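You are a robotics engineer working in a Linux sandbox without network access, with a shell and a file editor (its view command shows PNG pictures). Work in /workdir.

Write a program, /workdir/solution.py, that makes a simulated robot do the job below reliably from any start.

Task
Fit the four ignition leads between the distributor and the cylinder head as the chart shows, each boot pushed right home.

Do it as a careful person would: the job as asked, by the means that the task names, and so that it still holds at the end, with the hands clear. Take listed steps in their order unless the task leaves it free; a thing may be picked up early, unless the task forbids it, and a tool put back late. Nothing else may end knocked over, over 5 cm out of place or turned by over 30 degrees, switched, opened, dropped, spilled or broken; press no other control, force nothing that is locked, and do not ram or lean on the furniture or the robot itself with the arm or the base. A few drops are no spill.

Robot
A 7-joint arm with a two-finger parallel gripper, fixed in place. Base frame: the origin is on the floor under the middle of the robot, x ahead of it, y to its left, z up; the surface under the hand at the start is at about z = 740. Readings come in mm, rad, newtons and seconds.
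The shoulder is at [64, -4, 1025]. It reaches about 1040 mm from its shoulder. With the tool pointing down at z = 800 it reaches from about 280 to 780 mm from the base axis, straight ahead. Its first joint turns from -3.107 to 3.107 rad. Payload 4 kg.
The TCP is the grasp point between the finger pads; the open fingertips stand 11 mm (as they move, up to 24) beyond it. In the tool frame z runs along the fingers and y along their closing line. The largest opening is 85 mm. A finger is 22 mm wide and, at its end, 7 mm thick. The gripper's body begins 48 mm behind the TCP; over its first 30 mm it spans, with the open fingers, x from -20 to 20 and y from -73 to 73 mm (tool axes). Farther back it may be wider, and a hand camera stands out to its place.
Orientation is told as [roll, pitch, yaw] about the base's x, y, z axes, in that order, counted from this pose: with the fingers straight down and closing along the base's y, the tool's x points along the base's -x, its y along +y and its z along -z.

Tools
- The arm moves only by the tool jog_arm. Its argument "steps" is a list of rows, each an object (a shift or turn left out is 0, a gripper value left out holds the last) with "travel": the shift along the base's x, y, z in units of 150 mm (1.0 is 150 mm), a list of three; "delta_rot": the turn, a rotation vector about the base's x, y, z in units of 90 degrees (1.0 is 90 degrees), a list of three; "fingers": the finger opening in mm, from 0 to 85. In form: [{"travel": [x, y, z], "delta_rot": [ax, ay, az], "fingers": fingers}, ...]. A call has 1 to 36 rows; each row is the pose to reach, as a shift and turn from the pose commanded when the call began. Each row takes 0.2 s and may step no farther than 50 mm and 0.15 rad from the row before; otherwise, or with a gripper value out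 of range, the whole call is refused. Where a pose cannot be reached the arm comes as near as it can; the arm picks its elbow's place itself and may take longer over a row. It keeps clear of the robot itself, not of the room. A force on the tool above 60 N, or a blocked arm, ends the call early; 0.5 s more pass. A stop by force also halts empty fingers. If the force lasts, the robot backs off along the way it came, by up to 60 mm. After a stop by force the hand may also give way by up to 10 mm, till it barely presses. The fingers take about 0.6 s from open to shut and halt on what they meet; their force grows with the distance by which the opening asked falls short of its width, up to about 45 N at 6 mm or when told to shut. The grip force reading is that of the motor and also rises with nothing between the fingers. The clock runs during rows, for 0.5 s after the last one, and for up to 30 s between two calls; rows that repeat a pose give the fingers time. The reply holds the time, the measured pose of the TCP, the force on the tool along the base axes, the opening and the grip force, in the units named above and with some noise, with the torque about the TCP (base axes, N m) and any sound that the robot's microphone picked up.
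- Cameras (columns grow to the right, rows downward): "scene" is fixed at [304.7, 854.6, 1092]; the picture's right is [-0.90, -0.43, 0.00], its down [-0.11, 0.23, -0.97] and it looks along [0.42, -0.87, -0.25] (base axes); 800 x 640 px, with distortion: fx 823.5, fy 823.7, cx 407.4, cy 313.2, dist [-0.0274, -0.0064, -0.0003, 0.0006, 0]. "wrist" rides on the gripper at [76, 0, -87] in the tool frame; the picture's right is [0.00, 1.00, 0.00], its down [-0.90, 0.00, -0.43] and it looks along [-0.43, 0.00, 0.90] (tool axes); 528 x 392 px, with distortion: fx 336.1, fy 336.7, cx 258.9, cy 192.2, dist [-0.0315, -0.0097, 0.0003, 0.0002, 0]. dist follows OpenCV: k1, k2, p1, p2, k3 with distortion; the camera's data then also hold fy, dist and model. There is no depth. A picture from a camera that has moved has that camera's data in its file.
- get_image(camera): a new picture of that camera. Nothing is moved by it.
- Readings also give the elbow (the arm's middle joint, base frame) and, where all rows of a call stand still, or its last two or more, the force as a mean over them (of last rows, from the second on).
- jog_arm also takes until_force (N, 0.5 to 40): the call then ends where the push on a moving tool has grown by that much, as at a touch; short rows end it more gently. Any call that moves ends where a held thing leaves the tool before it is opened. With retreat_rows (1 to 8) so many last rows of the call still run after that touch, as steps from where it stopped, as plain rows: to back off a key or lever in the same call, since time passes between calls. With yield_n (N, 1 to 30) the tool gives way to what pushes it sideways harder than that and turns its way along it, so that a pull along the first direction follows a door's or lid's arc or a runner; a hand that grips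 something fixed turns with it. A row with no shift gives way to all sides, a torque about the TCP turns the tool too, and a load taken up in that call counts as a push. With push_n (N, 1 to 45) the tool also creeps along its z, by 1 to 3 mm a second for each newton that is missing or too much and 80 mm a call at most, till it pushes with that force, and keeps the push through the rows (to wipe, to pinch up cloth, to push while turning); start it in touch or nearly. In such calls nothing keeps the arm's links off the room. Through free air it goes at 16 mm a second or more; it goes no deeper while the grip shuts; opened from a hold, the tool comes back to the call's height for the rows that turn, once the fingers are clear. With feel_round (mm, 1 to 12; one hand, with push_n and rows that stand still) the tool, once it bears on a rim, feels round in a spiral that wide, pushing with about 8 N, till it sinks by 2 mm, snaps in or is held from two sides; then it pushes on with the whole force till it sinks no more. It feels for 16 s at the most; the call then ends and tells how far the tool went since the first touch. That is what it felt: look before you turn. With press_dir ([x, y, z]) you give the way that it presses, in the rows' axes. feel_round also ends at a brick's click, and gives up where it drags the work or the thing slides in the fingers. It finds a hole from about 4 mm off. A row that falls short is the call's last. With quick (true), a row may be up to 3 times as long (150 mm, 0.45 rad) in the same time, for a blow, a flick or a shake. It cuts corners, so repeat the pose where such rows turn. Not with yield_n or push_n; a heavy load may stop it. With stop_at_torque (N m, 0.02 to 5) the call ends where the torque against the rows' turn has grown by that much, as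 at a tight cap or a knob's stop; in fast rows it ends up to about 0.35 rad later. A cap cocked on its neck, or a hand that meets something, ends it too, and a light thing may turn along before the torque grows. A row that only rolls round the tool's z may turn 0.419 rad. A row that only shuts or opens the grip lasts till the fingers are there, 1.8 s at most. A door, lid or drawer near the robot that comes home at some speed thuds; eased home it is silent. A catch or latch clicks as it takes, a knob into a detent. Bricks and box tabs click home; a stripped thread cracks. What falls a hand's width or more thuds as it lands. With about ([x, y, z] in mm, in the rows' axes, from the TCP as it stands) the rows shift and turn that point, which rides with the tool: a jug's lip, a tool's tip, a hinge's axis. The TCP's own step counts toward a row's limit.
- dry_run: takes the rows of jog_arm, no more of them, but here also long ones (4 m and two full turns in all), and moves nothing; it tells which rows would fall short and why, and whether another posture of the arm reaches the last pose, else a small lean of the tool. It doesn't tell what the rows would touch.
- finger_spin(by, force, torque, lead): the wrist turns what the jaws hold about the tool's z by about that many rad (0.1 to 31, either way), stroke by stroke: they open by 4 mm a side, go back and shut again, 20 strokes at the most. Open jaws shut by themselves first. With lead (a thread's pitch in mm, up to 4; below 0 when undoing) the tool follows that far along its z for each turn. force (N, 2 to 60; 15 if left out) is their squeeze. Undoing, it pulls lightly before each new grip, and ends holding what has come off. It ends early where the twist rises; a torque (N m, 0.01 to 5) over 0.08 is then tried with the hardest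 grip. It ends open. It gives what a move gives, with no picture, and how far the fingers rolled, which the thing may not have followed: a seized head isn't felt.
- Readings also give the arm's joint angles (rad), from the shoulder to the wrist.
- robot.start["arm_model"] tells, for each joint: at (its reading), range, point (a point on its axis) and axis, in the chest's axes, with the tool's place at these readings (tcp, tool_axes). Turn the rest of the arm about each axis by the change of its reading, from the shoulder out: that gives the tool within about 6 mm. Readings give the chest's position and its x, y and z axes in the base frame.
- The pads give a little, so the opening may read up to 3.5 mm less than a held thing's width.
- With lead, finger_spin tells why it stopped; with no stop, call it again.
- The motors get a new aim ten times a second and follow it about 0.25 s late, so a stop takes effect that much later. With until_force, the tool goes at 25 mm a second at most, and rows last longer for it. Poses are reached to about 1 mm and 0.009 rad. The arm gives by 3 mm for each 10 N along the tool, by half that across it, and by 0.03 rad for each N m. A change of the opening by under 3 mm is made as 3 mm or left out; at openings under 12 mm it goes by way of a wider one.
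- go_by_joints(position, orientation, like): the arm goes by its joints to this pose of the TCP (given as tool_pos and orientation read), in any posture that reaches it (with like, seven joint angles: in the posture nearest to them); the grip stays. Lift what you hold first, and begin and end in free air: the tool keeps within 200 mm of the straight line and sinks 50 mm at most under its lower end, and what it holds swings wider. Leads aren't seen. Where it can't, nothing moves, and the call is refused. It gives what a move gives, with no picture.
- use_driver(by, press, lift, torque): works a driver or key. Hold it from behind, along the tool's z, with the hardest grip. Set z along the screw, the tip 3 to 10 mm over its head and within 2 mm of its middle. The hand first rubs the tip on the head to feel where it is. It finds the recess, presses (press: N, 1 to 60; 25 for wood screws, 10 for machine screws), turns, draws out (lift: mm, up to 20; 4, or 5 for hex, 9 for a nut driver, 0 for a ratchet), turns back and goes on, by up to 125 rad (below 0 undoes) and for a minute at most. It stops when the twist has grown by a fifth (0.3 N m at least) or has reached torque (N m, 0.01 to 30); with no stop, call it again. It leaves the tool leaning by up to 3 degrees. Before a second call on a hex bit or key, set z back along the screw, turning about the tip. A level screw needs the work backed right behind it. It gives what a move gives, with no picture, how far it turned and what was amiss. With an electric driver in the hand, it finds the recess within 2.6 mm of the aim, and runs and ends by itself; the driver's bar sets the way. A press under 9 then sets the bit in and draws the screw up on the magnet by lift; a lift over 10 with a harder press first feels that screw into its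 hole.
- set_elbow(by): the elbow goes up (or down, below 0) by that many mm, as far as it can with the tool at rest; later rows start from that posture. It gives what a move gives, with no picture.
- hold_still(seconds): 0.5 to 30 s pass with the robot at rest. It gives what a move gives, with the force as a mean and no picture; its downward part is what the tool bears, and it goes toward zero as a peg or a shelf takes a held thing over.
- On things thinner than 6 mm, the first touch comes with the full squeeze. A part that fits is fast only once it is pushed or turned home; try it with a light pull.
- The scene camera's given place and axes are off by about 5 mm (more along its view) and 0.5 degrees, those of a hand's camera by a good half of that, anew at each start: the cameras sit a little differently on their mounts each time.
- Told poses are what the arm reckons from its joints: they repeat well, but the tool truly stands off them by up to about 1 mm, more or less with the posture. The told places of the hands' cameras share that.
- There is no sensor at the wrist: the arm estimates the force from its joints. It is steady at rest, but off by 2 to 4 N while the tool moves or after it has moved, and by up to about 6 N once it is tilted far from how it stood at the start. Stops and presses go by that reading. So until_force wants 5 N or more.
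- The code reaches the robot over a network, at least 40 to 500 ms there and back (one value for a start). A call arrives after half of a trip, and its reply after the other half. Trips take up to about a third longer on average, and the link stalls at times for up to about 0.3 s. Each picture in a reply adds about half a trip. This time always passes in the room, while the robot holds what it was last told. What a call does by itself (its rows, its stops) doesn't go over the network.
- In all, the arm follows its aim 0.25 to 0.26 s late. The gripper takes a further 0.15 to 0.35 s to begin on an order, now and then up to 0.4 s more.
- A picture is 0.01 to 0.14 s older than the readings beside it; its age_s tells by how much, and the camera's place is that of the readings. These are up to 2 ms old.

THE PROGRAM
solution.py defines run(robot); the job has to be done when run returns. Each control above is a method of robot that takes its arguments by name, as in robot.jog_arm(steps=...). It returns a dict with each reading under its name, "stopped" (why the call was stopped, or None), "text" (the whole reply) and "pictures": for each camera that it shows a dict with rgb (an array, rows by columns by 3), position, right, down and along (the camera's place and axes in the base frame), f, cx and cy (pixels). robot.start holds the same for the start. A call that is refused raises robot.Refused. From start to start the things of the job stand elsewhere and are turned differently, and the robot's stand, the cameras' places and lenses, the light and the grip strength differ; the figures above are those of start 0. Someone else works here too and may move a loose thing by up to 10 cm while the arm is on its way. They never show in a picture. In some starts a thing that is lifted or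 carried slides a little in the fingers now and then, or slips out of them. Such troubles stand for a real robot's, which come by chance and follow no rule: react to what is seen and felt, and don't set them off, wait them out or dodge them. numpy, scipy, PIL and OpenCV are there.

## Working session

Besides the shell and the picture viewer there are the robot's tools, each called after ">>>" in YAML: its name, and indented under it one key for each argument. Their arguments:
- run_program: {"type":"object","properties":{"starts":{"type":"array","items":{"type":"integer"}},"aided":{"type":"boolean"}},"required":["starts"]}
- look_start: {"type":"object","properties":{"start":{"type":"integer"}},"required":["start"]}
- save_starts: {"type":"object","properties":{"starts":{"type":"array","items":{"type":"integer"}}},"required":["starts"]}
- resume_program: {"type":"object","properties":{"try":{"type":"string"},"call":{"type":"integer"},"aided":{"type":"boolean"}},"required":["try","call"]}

Start 0 reads:
clock: 0.0
tool_pos: [468.0, -45.8, 1012.3]
orientation: [0.0, 0.0, 0.0]
ft_force: [0.0, 0.0, 0.0]
ft_torque: [0.0, 0.0, 0.0]
grip_width: 85.1
gripper_force: 0.1
joint angles: [0.801, 0.66, 1.56, 1.674, -0.663, 1.482, -2.316]
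elbow: [252.1, 181.0, 1353.0]
chest position: [-0.1, -0.1, 1024.7]
chest axes: [[1.0, -0.0004, 0.0], [0.0004, 1.0, 0.0], [0.0, 0.0, 1.0]]
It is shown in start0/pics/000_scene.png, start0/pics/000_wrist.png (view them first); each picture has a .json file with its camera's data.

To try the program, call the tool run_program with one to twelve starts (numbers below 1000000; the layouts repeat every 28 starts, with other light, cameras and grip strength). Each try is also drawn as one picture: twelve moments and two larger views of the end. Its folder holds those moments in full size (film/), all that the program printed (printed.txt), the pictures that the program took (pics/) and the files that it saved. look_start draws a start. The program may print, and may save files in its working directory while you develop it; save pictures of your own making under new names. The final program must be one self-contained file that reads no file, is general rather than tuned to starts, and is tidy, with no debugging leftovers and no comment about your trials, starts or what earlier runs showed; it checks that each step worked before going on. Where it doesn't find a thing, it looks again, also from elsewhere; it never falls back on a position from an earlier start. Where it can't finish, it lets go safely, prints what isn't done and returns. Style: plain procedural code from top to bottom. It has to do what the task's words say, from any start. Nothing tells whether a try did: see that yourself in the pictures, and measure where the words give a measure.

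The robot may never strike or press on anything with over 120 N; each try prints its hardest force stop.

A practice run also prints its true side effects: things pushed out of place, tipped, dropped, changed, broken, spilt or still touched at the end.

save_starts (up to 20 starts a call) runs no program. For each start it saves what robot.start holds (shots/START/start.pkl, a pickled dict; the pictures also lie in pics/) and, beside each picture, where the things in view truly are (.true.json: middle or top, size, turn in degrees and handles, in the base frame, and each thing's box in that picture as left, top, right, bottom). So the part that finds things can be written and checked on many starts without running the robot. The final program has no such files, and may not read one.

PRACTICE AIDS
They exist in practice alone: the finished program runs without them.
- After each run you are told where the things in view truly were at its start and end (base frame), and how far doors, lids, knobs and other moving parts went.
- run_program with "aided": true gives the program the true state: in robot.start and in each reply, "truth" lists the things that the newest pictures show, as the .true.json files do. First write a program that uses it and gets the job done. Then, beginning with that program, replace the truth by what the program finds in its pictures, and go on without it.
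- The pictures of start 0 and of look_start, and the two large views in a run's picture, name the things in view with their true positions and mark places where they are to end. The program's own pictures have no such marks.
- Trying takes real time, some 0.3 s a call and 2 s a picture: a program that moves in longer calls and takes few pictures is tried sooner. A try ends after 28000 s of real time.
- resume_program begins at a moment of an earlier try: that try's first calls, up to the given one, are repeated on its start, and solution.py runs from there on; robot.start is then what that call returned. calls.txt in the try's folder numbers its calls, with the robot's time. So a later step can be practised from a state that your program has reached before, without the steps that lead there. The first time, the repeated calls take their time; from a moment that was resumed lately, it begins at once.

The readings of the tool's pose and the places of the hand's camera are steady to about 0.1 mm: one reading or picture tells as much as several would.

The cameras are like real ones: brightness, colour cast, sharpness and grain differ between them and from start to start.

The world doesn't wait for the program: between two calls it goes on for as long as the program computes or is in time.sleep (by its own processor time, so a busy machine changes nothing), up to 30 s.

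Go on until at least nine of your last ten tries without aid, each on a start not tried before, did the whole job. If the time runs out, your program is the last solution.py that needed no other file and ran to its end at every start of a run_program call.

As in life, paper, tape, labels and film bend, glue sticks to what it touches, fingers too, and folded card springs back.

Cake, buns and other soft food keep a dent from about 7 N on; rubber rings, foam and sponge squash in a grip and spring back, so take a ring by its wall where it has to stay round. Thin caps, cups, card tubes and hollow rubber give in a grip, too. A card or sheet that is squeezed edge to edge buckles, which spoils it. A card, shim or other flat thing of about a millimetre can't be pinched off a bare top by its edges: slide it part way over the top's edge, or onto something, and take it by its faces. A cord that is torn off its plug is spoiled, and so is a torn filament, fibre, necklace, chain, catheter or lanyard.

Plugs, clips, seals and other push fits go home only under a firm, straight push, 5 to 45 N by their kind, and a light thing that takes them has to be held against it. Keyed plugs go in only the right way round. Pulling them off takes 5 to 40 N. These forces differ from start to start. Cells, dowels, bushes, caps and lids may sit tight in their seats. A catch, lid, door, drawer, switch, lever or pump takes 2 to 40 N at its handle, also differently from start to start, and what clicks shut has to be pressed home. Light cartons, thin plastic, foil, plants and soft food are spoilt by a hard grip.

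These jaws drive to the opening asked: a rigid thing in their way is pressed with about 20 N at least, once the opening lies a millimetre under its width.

```bash
cd /workdir; ls -laR . | head -50; cat start0/pics/*.json
```

```text
.:
total 16
drwxr-xr-x  4 agent agent 4096 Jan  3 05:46 .
drwxr-xr-x 22 root  root  4096 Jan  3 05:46 ..
drwxr-xr-x  2 agent agent 4096 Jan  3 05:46 pics
drwxr-xr-x  3 agent agent 4096 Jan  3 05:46 start0

./pics:
total 8
drwxr-xr-x 2 agent agent 4096 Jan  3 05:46 .
drwxr-xr-x 4 agent agent 4096 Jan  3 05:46 ..

./start0:
total 12
drwxr-xr-x 3 agent agent 4096 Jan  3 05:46 .
drwxr-xr-x 4 agent agent 4096 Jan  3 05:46 ..
drwxr-xr-x 2 agent agent 4096 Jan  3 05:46 pics

./start0/pics:
total 1008
drwxr-xr-x 2 agent agent   4096 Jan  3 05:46 .
drwxr-xr-x 3 agent agent   4096 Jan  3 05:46 ..
-rw-r--r-- 1 agent agent    275 Jan  1  1970 000_scene.json
-rw-r--r-- 1 agent agent 745990 Jan  1  1970 000_scene.png
-rw-r--r-- 1 agent agent    272 Jan  1  1970 000_wrist.json
-rw-r--r-- 1 agent agent 265400 Jan  1  1970 000_wrist.png
{"position": [304.7, 854.6, 1092.0], "right": [-0.9009, -0.434, 0.0], "down": [-0.1103, 0.2289, -0.9672], "along": [0.4198, -0.8713, -0.254], "f": 823.5, "cx": 407.4, "cy": 313.2, "fy": 823.7, "dist": [-0.0274, -0.0064, -0.0003, 0.0006, 0], "model": "radial", "age_s": 0.036}{"position": [392.9, -45.2, 1099.0], "right": [-0.0012, 1.0, -0.0023], "down": [0.903, 0.0021, 0.4295], "along": [0.4295, -0.0016, -0.903], "f": 336.1, "cx": 258.9, "cy": 192.2, "fy": 336.7, "dist": [-0.0315, -0.0097, 0.0003, 0.0002, 0], "model": "radial", "age_s": 0.036}
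```

View /workdir/start0/pics/000_scene.png

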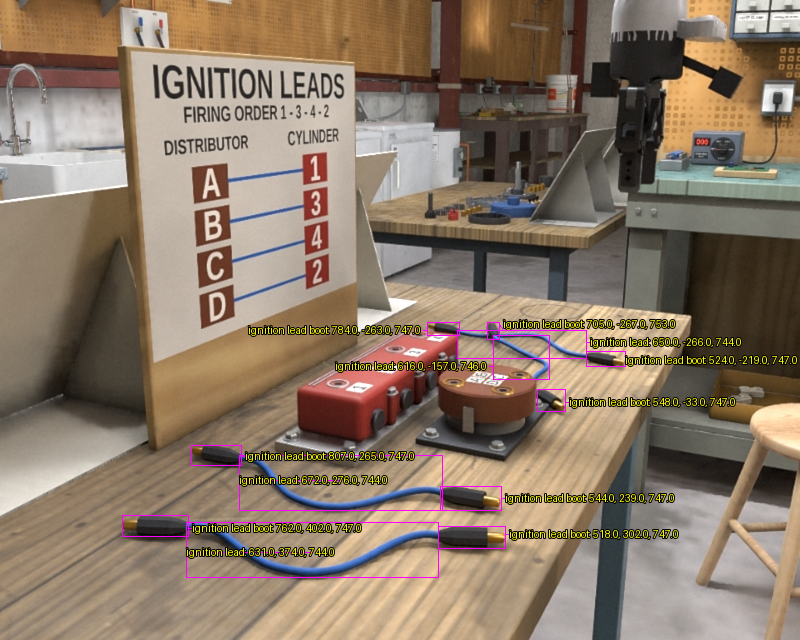

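View /workdir/start0/pics/000_wrist.png

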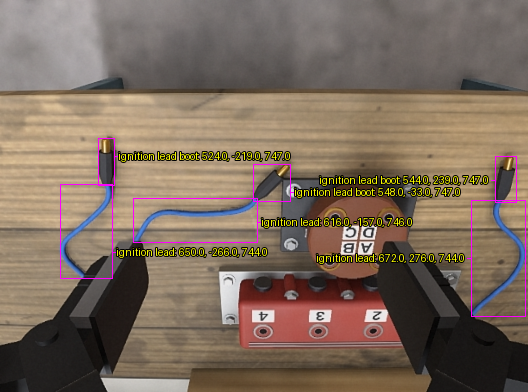

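>>> save_starts:
  starts: [0,1,2,3,4,5,6,7,8,9,10,11,12,13,14,15,16,17,18,19]

```text
shots/0: start.pkl, pics/000_scene.true.json, pics/000_wrist.true.json
shots/1: start.pkl, pics/000_scene.true.json, pics/000_wrist.true.json
shots/2: start.pkl, pics/000_scene.true.json, pics/000_wrist.true.json
shots/3: start.pkl, pics/000_scene.true.json, pics/000_wrist.true.json
shots/4: start.pkl, pics/000_scene.true.json, pics/000_wrist.true.json
shots/5: start.pkl, pics/000_scene.true.json, pics/000_wrist.true.json
shots/6: start.pkl, pics/000_scene.true.json, pics/000_wrist.true.json
shots/7: start.pkl, pics/000_scene.true.json, pics/000_wrist.true.json
shots/8: start.pkl, pics/000_scene.true.json, pics/000_wrist.true.json
shots/9: start.pkl, pics/000_scene.true.json, pics/000_wrist.true.json
shots/10: start.pkl, pics/000_scene.true.json, pics/000_wrist.true.json
shots/11: start.pkl, pics/000_scene.true.json, pics/000_wrist.true.json
shots/12: start.pkl, pics/000_scene.true.json, pics/000_wrist.true.json
shots/13: start.pkl, pics/000_scene.true.json, pics/000_wrist.true.json
shots/14: start.pkl, pics/000_scene.true.json, pics/000_wrist.true.json
shots/15: start.pkl, pics/000_scene.true.json, pics/000_wrist.true.json
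shots/16: start.pkl, pics/000_scene.true.json, pics/000_wrist.true.json
shots/17: start.pkl, pics/000_scene.true.json, pics/000_wrist.true.json
shots/18: start.pkl, pics/000_scene.true.json, pics/000_wrist.true.json
shots/19: start.pkl, pics/000_scene.true.json, pics/000_wrist.true.json
```

```bash
cd /workdir; ls -R shots | head -30; cat shots/0/pics/*.true.json; nproc; free -g; python3 -c "import cv2,scipy,numpy,sys;print(cv2.__version__,scipy.__version__,numpy.__version__,sys.version)"; pip list 2>/dev/null
```

```text
shots:
0
1
10
11
12
13
14
15
16
17
18
19
2
3
4
5
6
7
8
9

shots/0:
pics
start.pkl

shots/0/pics:
000_scene.json
000_scene.png
000_scene.true.json
{"time_s": 0.0, "things": [{"name": "ignition lead", "centre": [672.0, 276.0, 744.0], "corners": [[569.0, 241.0, 747.0], [782.0, 262.0, 747.0], [782.0, 262.0, 747.0], [569.0, 241.0, 747.0]], "top_z": 747.0, "box": [239, 455, 442, 510]}, {"name": "ignition lead boot", "centre": [544.0, 239.0, 747.0], "size": [16.0, 16.0, 54.0], "yaw": 96.0, "tilt": 90, "foot_top_z": [737.0, 758.0], "box": [440, 486, 501, 510]}, {"name": "ignition lead boot", "centre": [807.0, 265.0, 747.0], "size": [16.0, 16.0, 54.0], "yaw": 96.0, "tilt": 90, "foot_top_z": [737.0, 758.0], "box": [191, 445, 241, 465]}, {"name": "ignition lead", "centre": [631.0, 374.0, 744.0], "corners": [[541.0, 311.0, 747.0], [739.0, 393.0, 747.0], [739.0, 393.0, 747.0], [541.0, 311.0, 747.0]], "top_z": 747.0, "box": [186, 522, 438, 577]}, {"name": "ignition lead boot", "centre": [518.0, 302.0, 747.0], "size": [16.0, 16.0, 54.0], "yaw": 112.0, "tilt": 90, "foot_top_z": [737.0, 758.0], "box": [438, 526, 505, 548]}, {"name": "ignition lead boot", "centre": [762.0, 402.0, 747.0], "size": [16.0, 16.0, 54.0], "yaw": 112.0, "tilt": 90, "foot_top_z": [737.0, 758.0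], "box": [122, 515, 188, 536]}, {"name": "ignition lead", "centre": [616.0, -157.0, 746.0], "corners": [[693.0, -245.0, 752.0], [693.0, -245.0, 752.0], [567.0, -50.0, 747.0], [567.0, -50.0, 747.0]], "top_z": 752.0, "box": [493, 335, 549, 379]}, {"name": "ignition lead boot", "centre": [548.0, -33.0, 747.0], "size": [16.0, 16.0, 54.0], "yaw": 48.0, "tilt": 90, "foot_top_z": [737.0, 758.0], "box": [537, 389, 565, 411]}, {"name": "ignition lead boot", "centre": [705.0, -267.0, 753.0], "size": [16.0, 16.0, 54.0], "yaw": 40.0, "tilt": 94, "foot_top_z": [741.0, 766.0], "box": [487, 322, 499, 339]}, {"name": "ignition lead", "centre": [650.0, -266.0, 744.0], "corners": [[759.0, -259.0, 747.0], [759.0, -259.0, 747.0], [548.0, -223.0, 747.0], [548.0, -223.0, 747.0]], "top_z": 747.0, "box": [457, 330, 586, 358]}, {"name": "ignition lead boot", "centre": [524.0, -219.0, 747.0], "size": [16.0, 16.0, 54.0], "yaw": 80.0, "tilt": 90, "foot_top_z": [737.0, 758.0], "box": [586, 351, 625, 366]}, {"name": "ignition lead boot", "centre": [784.0, -263.0, 747.0], "size": [16.0, 16.0, 54.0], "yaw": 81.0, "tilt": 90, "foot_top_z": [737.0, 758.0], "box": [427, 322, 459, 335]}]}{"time_s": 0.0, "things": [{"name": "ignition lead", "centre": [672.0, 276.0, 744.0], "corners": [[569.0, 241.0, 747.0], [782.0, 262.0, 747.0], [782.0, 262.0, 747.0], [569.0, 241.0, 747.0]], "top_z": 747.0, "box": [471, 200, 525, 316]}, {"name": "ignition lead boot", "centre": [544.0, 239.0, 747.0], "size": [16.0, 16.0, 54.0], "yaw": 96.0, "tilt": 90, "foot_top_z": [737.0, 758.0], "box": [495, 156, 516, 202]}, {"name": "ignition lead boot", "centre": [807.0, 265.0, 747.0], "size": [16.0, 16.0, 54.0], "yaw": 96.0, "tilt": 90, "foot_top_z": [737.0, 758.0]}, {"name": "ignition lead", "centre": [631.0, 374.0, 744.0], "corners":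 [[541.0, 311.0, 747.0], [739.0, 393.0, 747.0], [739.0, 393.0, 747.0], [541.0, 311.0, 747.0]], "top_z": 747.0}, {"name": "ignition lead boot", "centre": [518.0, 302.0, 747.0], "size": [16.0, 16.0, 54.0], "yaw": 112.0, "tilt": 90, "foot_top_z": [737.0, 758.0]}, {"name": "ignition lead boot", "centre": [762.0, 402.0, 747.0], "size": [16.0, 16.0, 54.0], "yaw": 112.0, "tilt": 90, "foot_top_z": [737.0, 758.0]}, {"name": "ignition lead", "centre": [616.0, -157.0, 746.0], "corners": [[693.0, -245.0, 752.0], [693.0, -245.0, 752.0], [567.0, -50.0, 747.0], [567.0, -50.0, 747.0]], "top_z": 752.0, "box": [133, 198, 257, 242]}, {"name": "ignition lead boot", "centre": [548.0, -33.0, 747.0], "size": [16.0, 16.0, 54.0], "yaw": 48.0, "tilt": 90, "foot_top_z": [737.0, 758.0], "box": [253, 164, 290, 201]}, {"name": "ignition lead boot", "centre": [705.0, -267.0, 753.0], "size": [16.0, 16.0, 54.0], "yaw": 40.0, "tilt": 94, "foot_top_z": [741.0, 766.0]}, {"name": "ignition lead", "centre": [650.0, -266.0, 744.0], "corners": [[759.0, -259.0, 747.0], [759.0, -259.0, 747.0], [548.0, -223.0, 747.0], [548.0, -223.0, 747.0]], "top_z": 747.0, "box": [60, 184, 112, 278]}, {"name": "ignition lead boot", "centre": [524.0, -219.0, 747.0], "size": [16.0, 16.0, 54.0], "yaw": 80.0, "tilt": 90, "foot_top_z": [737.0, 758.0], "box": [98, 138, 114, 185]}, {"name": "ignition lead boot", "centre": [784.0, -263.0, 747.0], "size": [16.0, 16.0, 54.0], "yaw": 81.0, "tilt": 90, "foot_top_z": [737.0, 758.0]}]}2
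               total        used        free      shared  buff/cache   available
Mem:               3           0           3           0           0           3
Swap:              0           0           0
4.12.0 1.16.1 2.3.5 3.13.15 (main, Aug  5 2026, 12:25:43) [GCC 15.3.0]
```

>>> save_starts:
  starts: [20,21,22,23,24,25,26,27]

```text
shots/20: start.pkl, pics/000_scene.true.json, pics/000_wrist.true.json
shots/21: start.pkl, pics/000_scene.true.json, pics/000_wrist.true.json
shots/22: start.pkl, pics/000_scene.true.json, pics/000_wrist.true.json
shots/23: start.pkl, pics/000_scene.true.json, pics/000_wrist.true.json
shots/24: start.pkl, pics/000_scene.true.json, pics/000_wrist.true.json
shots/25: start.pkl, pics/000_scene.true.json, pics/000_wrist.true.json
shots/26: start.pkl, pics/000_scene.true.json, pics/000_wrist.true.json
shots/27: start.pkl, pics/000_scene.true.json, pics/000_wrist.true.json
```

```bash
cd /workdir; mkdir -p w; cat > w/m.py <<'E'
import pickle,numpy as np,cv2
s=pickle.load(open('shots/0/start.pkl','rb'))
for k,v in s.items():
    if k!='pictures': print(k,v)
for k,v in s['pictures'].items(): print(k,{a:(b if a!='rgb' else b.shape) for a,b in v.items()})
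for g in range(4):
    ims=[]
    for i in range(g*6,g*6+6):
        if i>19: ims.append(np.zeros((640,800,3),np.uint8)); continue
        s=pickle.load(open(f'shots/{i}/start.pkl','rb'))
        im=s['pictures']['scene']['rgb'][:,:,::-1].copy()
        im=cv2.resize(im,(800,640))
        cv2.putText(im,str(i),(10,40),0,1.3,(0,255,255),3)
        ims.append(im)
    cv2.imwrite(f'w/sc{g}.png',cv2.resize(np.vstack([np.hstack(ims[:3]),np.hstack(ims[3:])]),None,fx=.8,fy=.8,interpolation=cv2.INTER_AREA))
E
python3 w/m.py
```

```text
stopped None
text clock: 0.0
tool_pos: [468.0, -45.8, 1012.3]
orientation: [0.0, 0.0, 0.0]
ft_force: [0.0, 0.0, 0.0]
ft_torque: [0.0, 0.0, 0.0]
grip_width: 85.1
gripper_force: 0.1
joint angles: [0.801, 0.66, 1.56, 1.674, -0.663, 1.482, -2.316]
elbow: [252.1, 181.0, 1353.0]
chest position: [-0.1, -0.1, 1024.7]
chest axes: [[1.0, -0.0004, 0.0], [0.0004, 1.0, 0.0], [0.0, 0.0, 1.0]]
clock 0.0
tool_pos [468.0, -45.8, 1012.3]
orientation [0.0, 0.0, 0.0]
ft_force [0.0, 0.0, 0.0]
ft_torque [0.0, 0.0, 0.0]
grip_width 85.1
gripper_force 0.1
joint angles [0.801, 0.66, 1.56, 1.674, -0.663, 1.482, -2.316]
elbow [252.1, 181.0, 1353.0]
chest position [-0.1, -0.1, 1024.7]
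chest axes [[1.0, -0.0004, 0.0], [0.0004, 1.0, 0.0], [0.0, 0.0, 1.0]]
arm_model {'at': [0.80076, 0.66061, 1.56032, 1.67377, -0.66357, 1.48196, -2.31605], 'range': [[-3.05433, 3.05433], [-2.19911, 2.19911], [-3.05433, 3.05433], [0.03491, 2.53073], [-3.05433, 3.05433], [-2.04204, 2.04204], [-3.05433, 3.05433]], 'point': [[60.0, 0.0, -128.4], [63.9, -3.7, 0.0], [158.3, 84.5, 166.1], [251.6, 180.8, 328.3], [395.9, 31.9, 306.2], [467.6, -45.5, 296.9], [467.9, -45.5, 129.4]], 'axis': [[0.0, 0.0, 1.0], [-0.7179, 0.6961, 0.0], [-0.4271, -0.4405, -0.7897], [0.5422, 0.5741, -0.6135], [-0.6758, 0.7318, 0.0876], [0.7347, 0.6784, 0.0001], [-0.0008, 0.0007, 1.0]], 'slides': [False, False, False, False, False, False, False], 'tcp': [468.0, -45.6, -12.6], 'tool_axes': [[-1.0, -0.0004, -0.0008], [-0.0004, 1.0, -0.0007], [0.0008, -0.0007, -1.0]]}
scene {'position': array([ 304.7,  854.6, 1092. ]), 'right': array([-0.9009, -0.434 ,  0.    ]), 'down': array([-0.1103,  0.2289, -0.9672]), 'along': array([ 0.4198, -0.8713, -0.254 ]), 'f': 823.5, 'cx': 407.4, 'cy': 313.2, 'fy': 823.7, 'dist': array([-0.0274, -0.0064, -0.0003,  0.0006,  0.    ]), 'model': 'radial', 'age_s': 0.036, 'rgb': (640, 800, 3)}
wrist {'position': array([ 392.9,  -45.2, 1099. ]), 'right': array([-0.0012,  1.    , -0.0023]), 'down': array([0.903 , 0.0021, 0.4295]), 'along': array([ 0.4295, -0.0016, -0.903 ]), 'f': 336.1, 'cx': 258.9, 'cy': 192.2, 'fy': 336.7, 'dist': array([-0.0315, -0.0097,  0.0003,  0.0002,  0.    ]), 'model': 'radial', 'age_s': 0.036, 'rgb': (392, 528, 3)}
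```

```bash
cd /workdir; cat > w/m.py <<'E'
import pickle,numpy as np,cv2
for g in range(5):
    ims=[]
    for i in range(g*6,g*6+6):
        if i>27: ims.append(np.zeros((640,800,3),np.uint8)); continue
        s=pickle.load(open(f'shots/{i}/start.pkl','rb'))
        im=s['pictures']['scene']['rgb'][:,:,::-1].copy()
        p=s['pictures']['scene']; w=s['pictures']['wrist']
        print(i,s['tool_pos'],s['orientation'],s['joint angles'],s['chest position'],s['chest axes'][0],p['position'],p['along'],p['f'],im.shape,w['f'],w['rgb'].shape,w['position']-s['tool_pos'],w['along'])
        im=cv2.resize(im,(800,640))
        cv2.putText(im,str(i),(10,40),0,1.3,(0,255,255),3)
        ims.append(im)
    cv2.imwrite(f'w/sc{g}.png',cv2.resize(np.vstack([np.hstack(ims[:3]),np.hstack(ims[3:])]),None,fx=.8,fy=.8,interpolation=cv2.INTER_AREA))
for g in range(3):
    ims=[]
    for i in range(g*12,g*12+12):
        if i>27: ims.append(np.zeros((392,528,3),np.uint8)); continue
        s=pickle.load(open(f'shots/{i}/start.pkl','rb'))
        im=s['pictures']['wrist']['rgb'][:,:,::-1].copy()
        cv2.putText(im,str(i),(10,40),0,1.3,(0,255,255),3)
        ims.append(cv2.resize(im,(528,392)))
    cv2.imwrite(f'w/wr{g}.png',np.vstack([np.hstack(ims[k:k+4]) for k in (0,4,8)]))
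E
python3 w/m.py
```

```text
0 [468.0, -45.8, 1012.3] [0.0, 0.0, 0.0] [0.801, 0.66, 1.56, 1.674, -0.663, 1.482, -2.316] [-0.1, -0.1, 1024.7] [1.0, -0.0004, 0.0] [ 304.7  854.6 1092. ] [ 0.4198 -0.8713 -0.254 ] 823.5 (640, 800, 3) 336.1 (392, 528, 3) [-75.1   0.6  86.7] [ 0.4295 -0.0016 -0.903 ]
1 [490.9, -232.7, 1017.8] [0.0, 0.0, 0.0] [-0.112, 0.494, 0.632, 1.375, -0.29, 1.365, -2.396] [0.0, 0.1, 1024.7] [1.0, 0.0, 0.0] [  30.2 -664.6 1194.5] [ 0.5815  0.6955 -0.422 ] 788.3 (640, 800, 3) 336.1 (392, 528, 3) [-75.    0.5  87.1] [ 4.305e-01 -1.000e-04 -9.026e-01]
2 [440.8, 131.3, 1095.7] [0.0, 0.0, 0.0] [-0.442, 0.428, -1.187, 1.428, 0.394, 1.546, 2.421] [0.0, -0.2, 1024.9] [1.0, -0.0004, 0.0] [ 349.9 -828.  1188.1] [ 0.2912  0.87   -0.3978] 724.0 (640, 800, 3) 336.1 (392, 528, 3) [-75.    0.5  86.8] [ 4.300e-01 -3.000e-04 -9.028e-01]
3 [296.3, 352.0, 1059.5] [-0.002, 0.0, 0.0] [0.935, 0.279, -0.058, 1.484, 0.017, 1.379, 2.149] [-0.2, 0.0, 1024.8] [1.0, -0.0004, 0.0] [ 191.1  815.1 1170.2] [ 0.4703 -0.814  -0.341 ] 799.7 (640, 800, 3) 336.1 (392, 528, 3) [-75.3   0.6  86.9] [ 0.4303 -0.001  -0.9027]
4 [515.2, -28.8, 1030.2] [0.0, -0.002, -0.002] [-0.778, 0.864, -1.58, 1.426, 0.869, 1.67, 2.454] [-0.0, 0.0, 1025.0] [1.0, -0.0004, 0.0] [ 392.5 -851.  1085.9] [ 0.3363  0.902  -0.2708] 763.0 (640, 800, 3) 336.1 (392, 528, 3) [-74.9   0.8  86.4] [ 0.4304 -0.0014 -0.9027]
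5 [457.9, -42.4, 1047.8] [0.0, -0.002, 0.002] [2.11, -0.78, 1.408, 1.62, 0.771, 1.648, 2.456] [-0.1, -0.0, 1024.9] [1.0, -0.0004, 0.0] [ 494.4  786.3 1105.3] [ 0.1699 -0.9398 -0.2964] 750.6 (640, 800, 3) 336.1 (392, 528, 3) [-75.    0.3  86.8] [ 0.4329 -0.0011 -0.9015]
6 [524.6, -43.9, 1026.5] [0.002, 0.0, -0.003] [-0.787, 0.874, -1.557, 1.396, 0.88, 1.672, 2.498] [0.0, -0.0, 1024.9] [1.0, -0.0004, 0.0] [ 236.6  817.7 1179.3] [ 0.4608 -0.7999 -0.3846] 732.4 (640, 800, 3) 336.1 (392, 528, 3) [-75.    0.6  87.2] [ 4.314e-01 -3.000e-04 -9.021e-01]
7 [481.6, 138.4, 1077.0] [0.003, 0.0, 0.0] [-0.22, 0.433, -0.841, 1.354, 0.316, 1.491, 2.541] [0.1, 0.1, 1025.0] [1.0, -0.0004, 0.0] [ 114.7 -468.7 1270.3] [ 0.5776  0.6598 -0.4807] 738.1 (640, 800, 3) 336.1 (392, 528, 3) [-74.9   0.4  86.7] [ 0.4306  0.0031 -0.9025]
8 [435.6, 157.5, 1070.2] [-0.002, 0.0, -0.002] [-0.201, 0.339, -0.84, 1.489, 0.253, 1.428, 2.496] [-0.1, 0.1, 1024.8] [1.0, -0.0004, 0.0] [ 364.5  784.1 1196.7] [ 0.3496 -0.8501 -0.3938] 758.3 (640, 800, 3) 336.1 (392, 528, 3) [-74.8   0.8  87. ] [ 0.4308 -0.0022 -0.9024]
9 [427.4, -316.5, 1098.4] [0.0, 0.0, 0.0] [-0.532, 0.421, 0.309, 1.166, -0.124, 1.573, -2.327] [0.1, -0.1, 1024.8] [1.0, 0.0, 0.0] [ 325.2  750.3 1130.3] [ 0.3831 -0.8687 -0.314 ] 779.2 (640, 800, 3) 336.1 (392, 528, 3) [-75.4   0.1  87.1] [ 0.4306  0.0025 -0.9026]
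10 [423.0, 180.0, 1024.7] [0.0, 0.0, -0.002] [-0.037, 0.326, -0.668, 1.614, 0.209, 1.274, 2.473] [0.1, -0.2, 1024.9] [1.0, -0.0004, 0.0] [ 253.   765.5 1131.2] [ 0.4202 -0.8547 -0.3049] 807.8 (640, 800, 3) 336.1 (392, 528, 3) [-74.9   0.5  87.1] [ 4.292e-01 -8.000e-04 -9.032e-01]
11 [490.6, 67.6, 1047.0] [-0.002, -0.003, 0.0] [-0.525, 0.525, -1.115, 1.457, 0.475, 1.449, 2.548] [-0.0, -0.0, 1024.7] [1.0, -0.0004, 0.0] [ 211.1  722.2 1072.4] [ 0.5241 -0.8151 -0.2468] 763.1 (640, 800, 3) 336.1 (392, 528, 3) [-75.1   0.7  86.6] [ 0.4339 -0.0029 -0.9009]
12 [454.9, -66.4, 1089.5] [0.0, 0.0, -0.002] [0.157, 0.215, 0.419, 1.489, -0.087, 1.457, -2.878] [-0.1, -0.0, 1024.6] [1.0, -0.0004, 0.0] [ 300.  -839.3 1066. ] [ 0.4142  0.881  -0.2288] 826.0 (640, 800, 3) 336.1 (392, 528, 3) [-74.8   0.4  87. ] [ 0.43   -0.0018 -0.9029]
13 [489.5, 161.3, 1055.6] [0.0, 0.0, 0.0] [-0.127, 0.469, -0.785, 1.358, 0.328, 1.447, 2.498] [0.0, 0.0, 1024.7] [1.0, -0.0004, 0.0] [ 224.3 -789.  1154.2] [ 0.4239  0.8419 -0.3338] 796.1 (640, 800, 3) 336.1 (392, 528, 3) [-75.    0.9  86.9] [ 4.316e-01 -9.000e-04 -9.021e-01]
14 [455.0, 64.6, 1065.0] [0.0, 0.0, 0.0] [-0.602, 0.414, -1.124, 1.52, 0.375, 1.443, 2.604] [-0.1, 0.1, 1024.9] [1.0, -0.0004, 0.0] [ 348.3  713.3 1239.5] [ 0.2467 -0.8507 -0.4642] 711.5 (640, 800, 3) 336.1 (392, 528, 3) [-75.2   0.6  86.9] [ 4.291e-01 -2.000e-04 -9.033e-01]
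15 [451.0, 88.2, 1049.6] [0.0, 0.0, 0.0] [-0.545, 0.433, -1.131, 1.559, 0.394, 1.403, 2.524] [-0.1, -0.1, 1024.7] [1.0, -0.0004, 0.0] [ 471.   886.6 1162.5] [ 0.2142 -0.9207 -0.3263] 848.4 (640, 800, 3) 336.1 (392, 528, 3) [-74.8   0.5  86.8] [ 0.4305  0.001  -0.9026]
16 [401.8, 238.8, 1110.9] [0.0, 0.0, -0.002] [0.443, 0.258, -0.223, 1.356, 0.058, 1.534, 2.477] [-0.2, 0.1, 1024.9] [1.0, -0.0004, 0.0] [  69.3 -448.  1186.4] [ 0.6411  0.6638 -0.3852] 750.6 (640, 800, 3) 336.1 (392, 528, 3) [-74.9   0.6  86.8] [ 0.4306 -0.0019 -0.9025]
17 [392.7, -239.4, 1110.9] [0.0, 0.0, 0.0] [-0.234, 0.239, 0.525, 1.4, -0.12, 1.534, -2.391] [-0.1, 0.1, 1024.7] [1.0, -0.0004, 0.0] [ 277.7 -764.2 1102.4] [ 0.3752  0.8953 -0.24  ] 848.4 (640, 800, 3) 336.1 (392, 528, 3) [-75.2   0.6  87. ] [ 4.313e-01  2.000e-04 -9.022e-01]
18 [453.9, 73.3, 1069.1] [0.0, -0.002, 0.0] [-0.435, 0.321, -0.848, 1.513, 0.243, 1.414, 2.716] [-0.1, -0.0, 1024.7] [1.0, -0.0004, 0.0] [ 289.1  659.9 1258.7] [ 0.3016 -0.831  -0.4674] 750.0 (640, 800, 3) 336.1 (392, 528, 3) [-75.1   0.7  86.7] [ 0.4296 -0.0017 -0.9031]
19 [517.4, -167.2, 1026.9] [0.0, 0.0, 0.0] [0.093, 0.499, 0.735, 1.368, -0.332, 1.398, -2.505] [0.0, 0.0, 1024.8] [1.0, -0.0004, 0.0] [ 265.3  865.1 1214.3] [ 0.3943 -0.8246 -0.4057] 776.7 (640, 800, 3) 336.1 (392, 528, 3) [-75.3   0.5  87. ] [ 0.432   0.0012 -0.9019]
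20 [444.8, -248.0, 1085.6] [0.0, 0.0, 0.0] [-0.169, 0.379, 0.627, 1.318, -0.218, 1.513, -2.368] [-0.1, -0.1, 1024.8] [1.0, -0.0004, 0.0] [ 201.4  796.6 1096.9] [ 0.5271 -0.8025 -0.2797] 770.5 (640, 800, 3) 336.1 (392, 528, 3) [-75.4   0.5  86.9] [ 4.314e-01 -9.000e-04 -9.022e-01]
21 [318.8, 330.9, 1028.3] [0.0, 0.0, 0.0] [0.881, 0.288, -0.031, 1.574, 0.009, 1.279, 2.229] [0.0, -0.2, 1024.8] [1.0, 0.0, 0.0] [ 129.8 -634.8 1290.6] [ 0.536   0.7071 -0.4612] 801.0 (640, 800, 3) 336.1 (392, 528, 3) [-74.8   0.7  86.8] [ 0.4305  0.001  -0.9026]
22 [349.7, -256.6, 1088.8] [0.0, 0.0, 0.0] [-0.576, 0.176, 0.185, 1.525, -0.033, 1.442, -2.379] [0.1, 0.0, 1024.8] [1.0, -0.0004, 0.0] [ 484.4  877.2 1079. ] [ 0.1861 -0.9494 -0.2532] 786.8 (640, 800, 3) 336.1 (392, 528, 3) [-75.    0.6  86.8] [ 4.292e-01 -4.000e-04 -9.033e-01]
23 [474.2, 166.7, 1074.1] [0.0, 0.002, -0.002] [-0.093, 0.417, -0.74, 1.353, 0.278, 1.478, 2.512] [0.1, 0.2, 1024.6] [1.0, -0.0004, 0.0] [ 370.1 -825.6 1152.8] [ 0.3082  0.8952 -0.3218] 832.3 (640, 800, 3) 336.1 (392, 528, 3) [-74.8   0.8  86.9] [ 4.293e-01  8.000e-04 -9.031e-01]
24 [458.9, -24.0, 1042.1] [-0.002, 0.002, 0.001] [2.19, -0.883, 1.309, 1.632, 0.857, 1.733, 2.309] [-0.0, 0.1, 1024.7] [1.0, 0.0, 0.0] [ 135.5 -728.7 1082.3] [ 0.4837  0.836  -0.259 ] 785.7 (640, 800, 3) 336.1 (392, 528, 3) [-74.9   0.5  87. ] [ 4.289e-01  4.000e-04 -9.033e-01]
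25 [391.1, -241.7, 1102.4] [0.0, 0.0, 0.0] [-0.377, 0.232, 0.339, 1.421, -0.077, 1.503, -2.429] [0.1, -0.0, 1024.8] [1.0, -0.0004, 0.0] [ 300.2  799.  1104.2] [ 0.3155 -0.8998 -0.3013] 734.2 (640, 800, 3) 336.1 (392, 528, 3) [-75.3   0.4  86.9] [ 0.4302  0.001  -0.9027]
26 [345.4, -303.8, 1012.0] [0.0, 0.0, 0.0] [-0.808, 0.29, 0.016, 1.625, -0.005, 1.225, -2.316] [-0.1, 0.1, 1024.7] [1.0, 0.0, 0.0] [ 366.5  607.4 1502.8] [ 0.276  -0.6303 -0.7257] 630.1 (640, 800, 3) 336.1 (392, 528, 3) [-75.2   0.4  87. ] [ 0.4309 -0.002  -0.9024]
27 [404.0, -219.8, 1106.4] [0.0, 0.0, -0.002] [-0.202, 0.232, 0.489, 1.419, -0.11, 1.517, -2.456] [0.2, 0.2, 1024.9] [1.0, -0.0004, 0.0] [ 388.9 -878.8 1205.2] [ 0.3112  0.8602 -0.404 ] 754.4 (640, 800, 3) 336.1 (392, 528, 3) [-75.2   0.8  86.8] [ 4.331e-01  8.000e-04 -9.014e-01]
```

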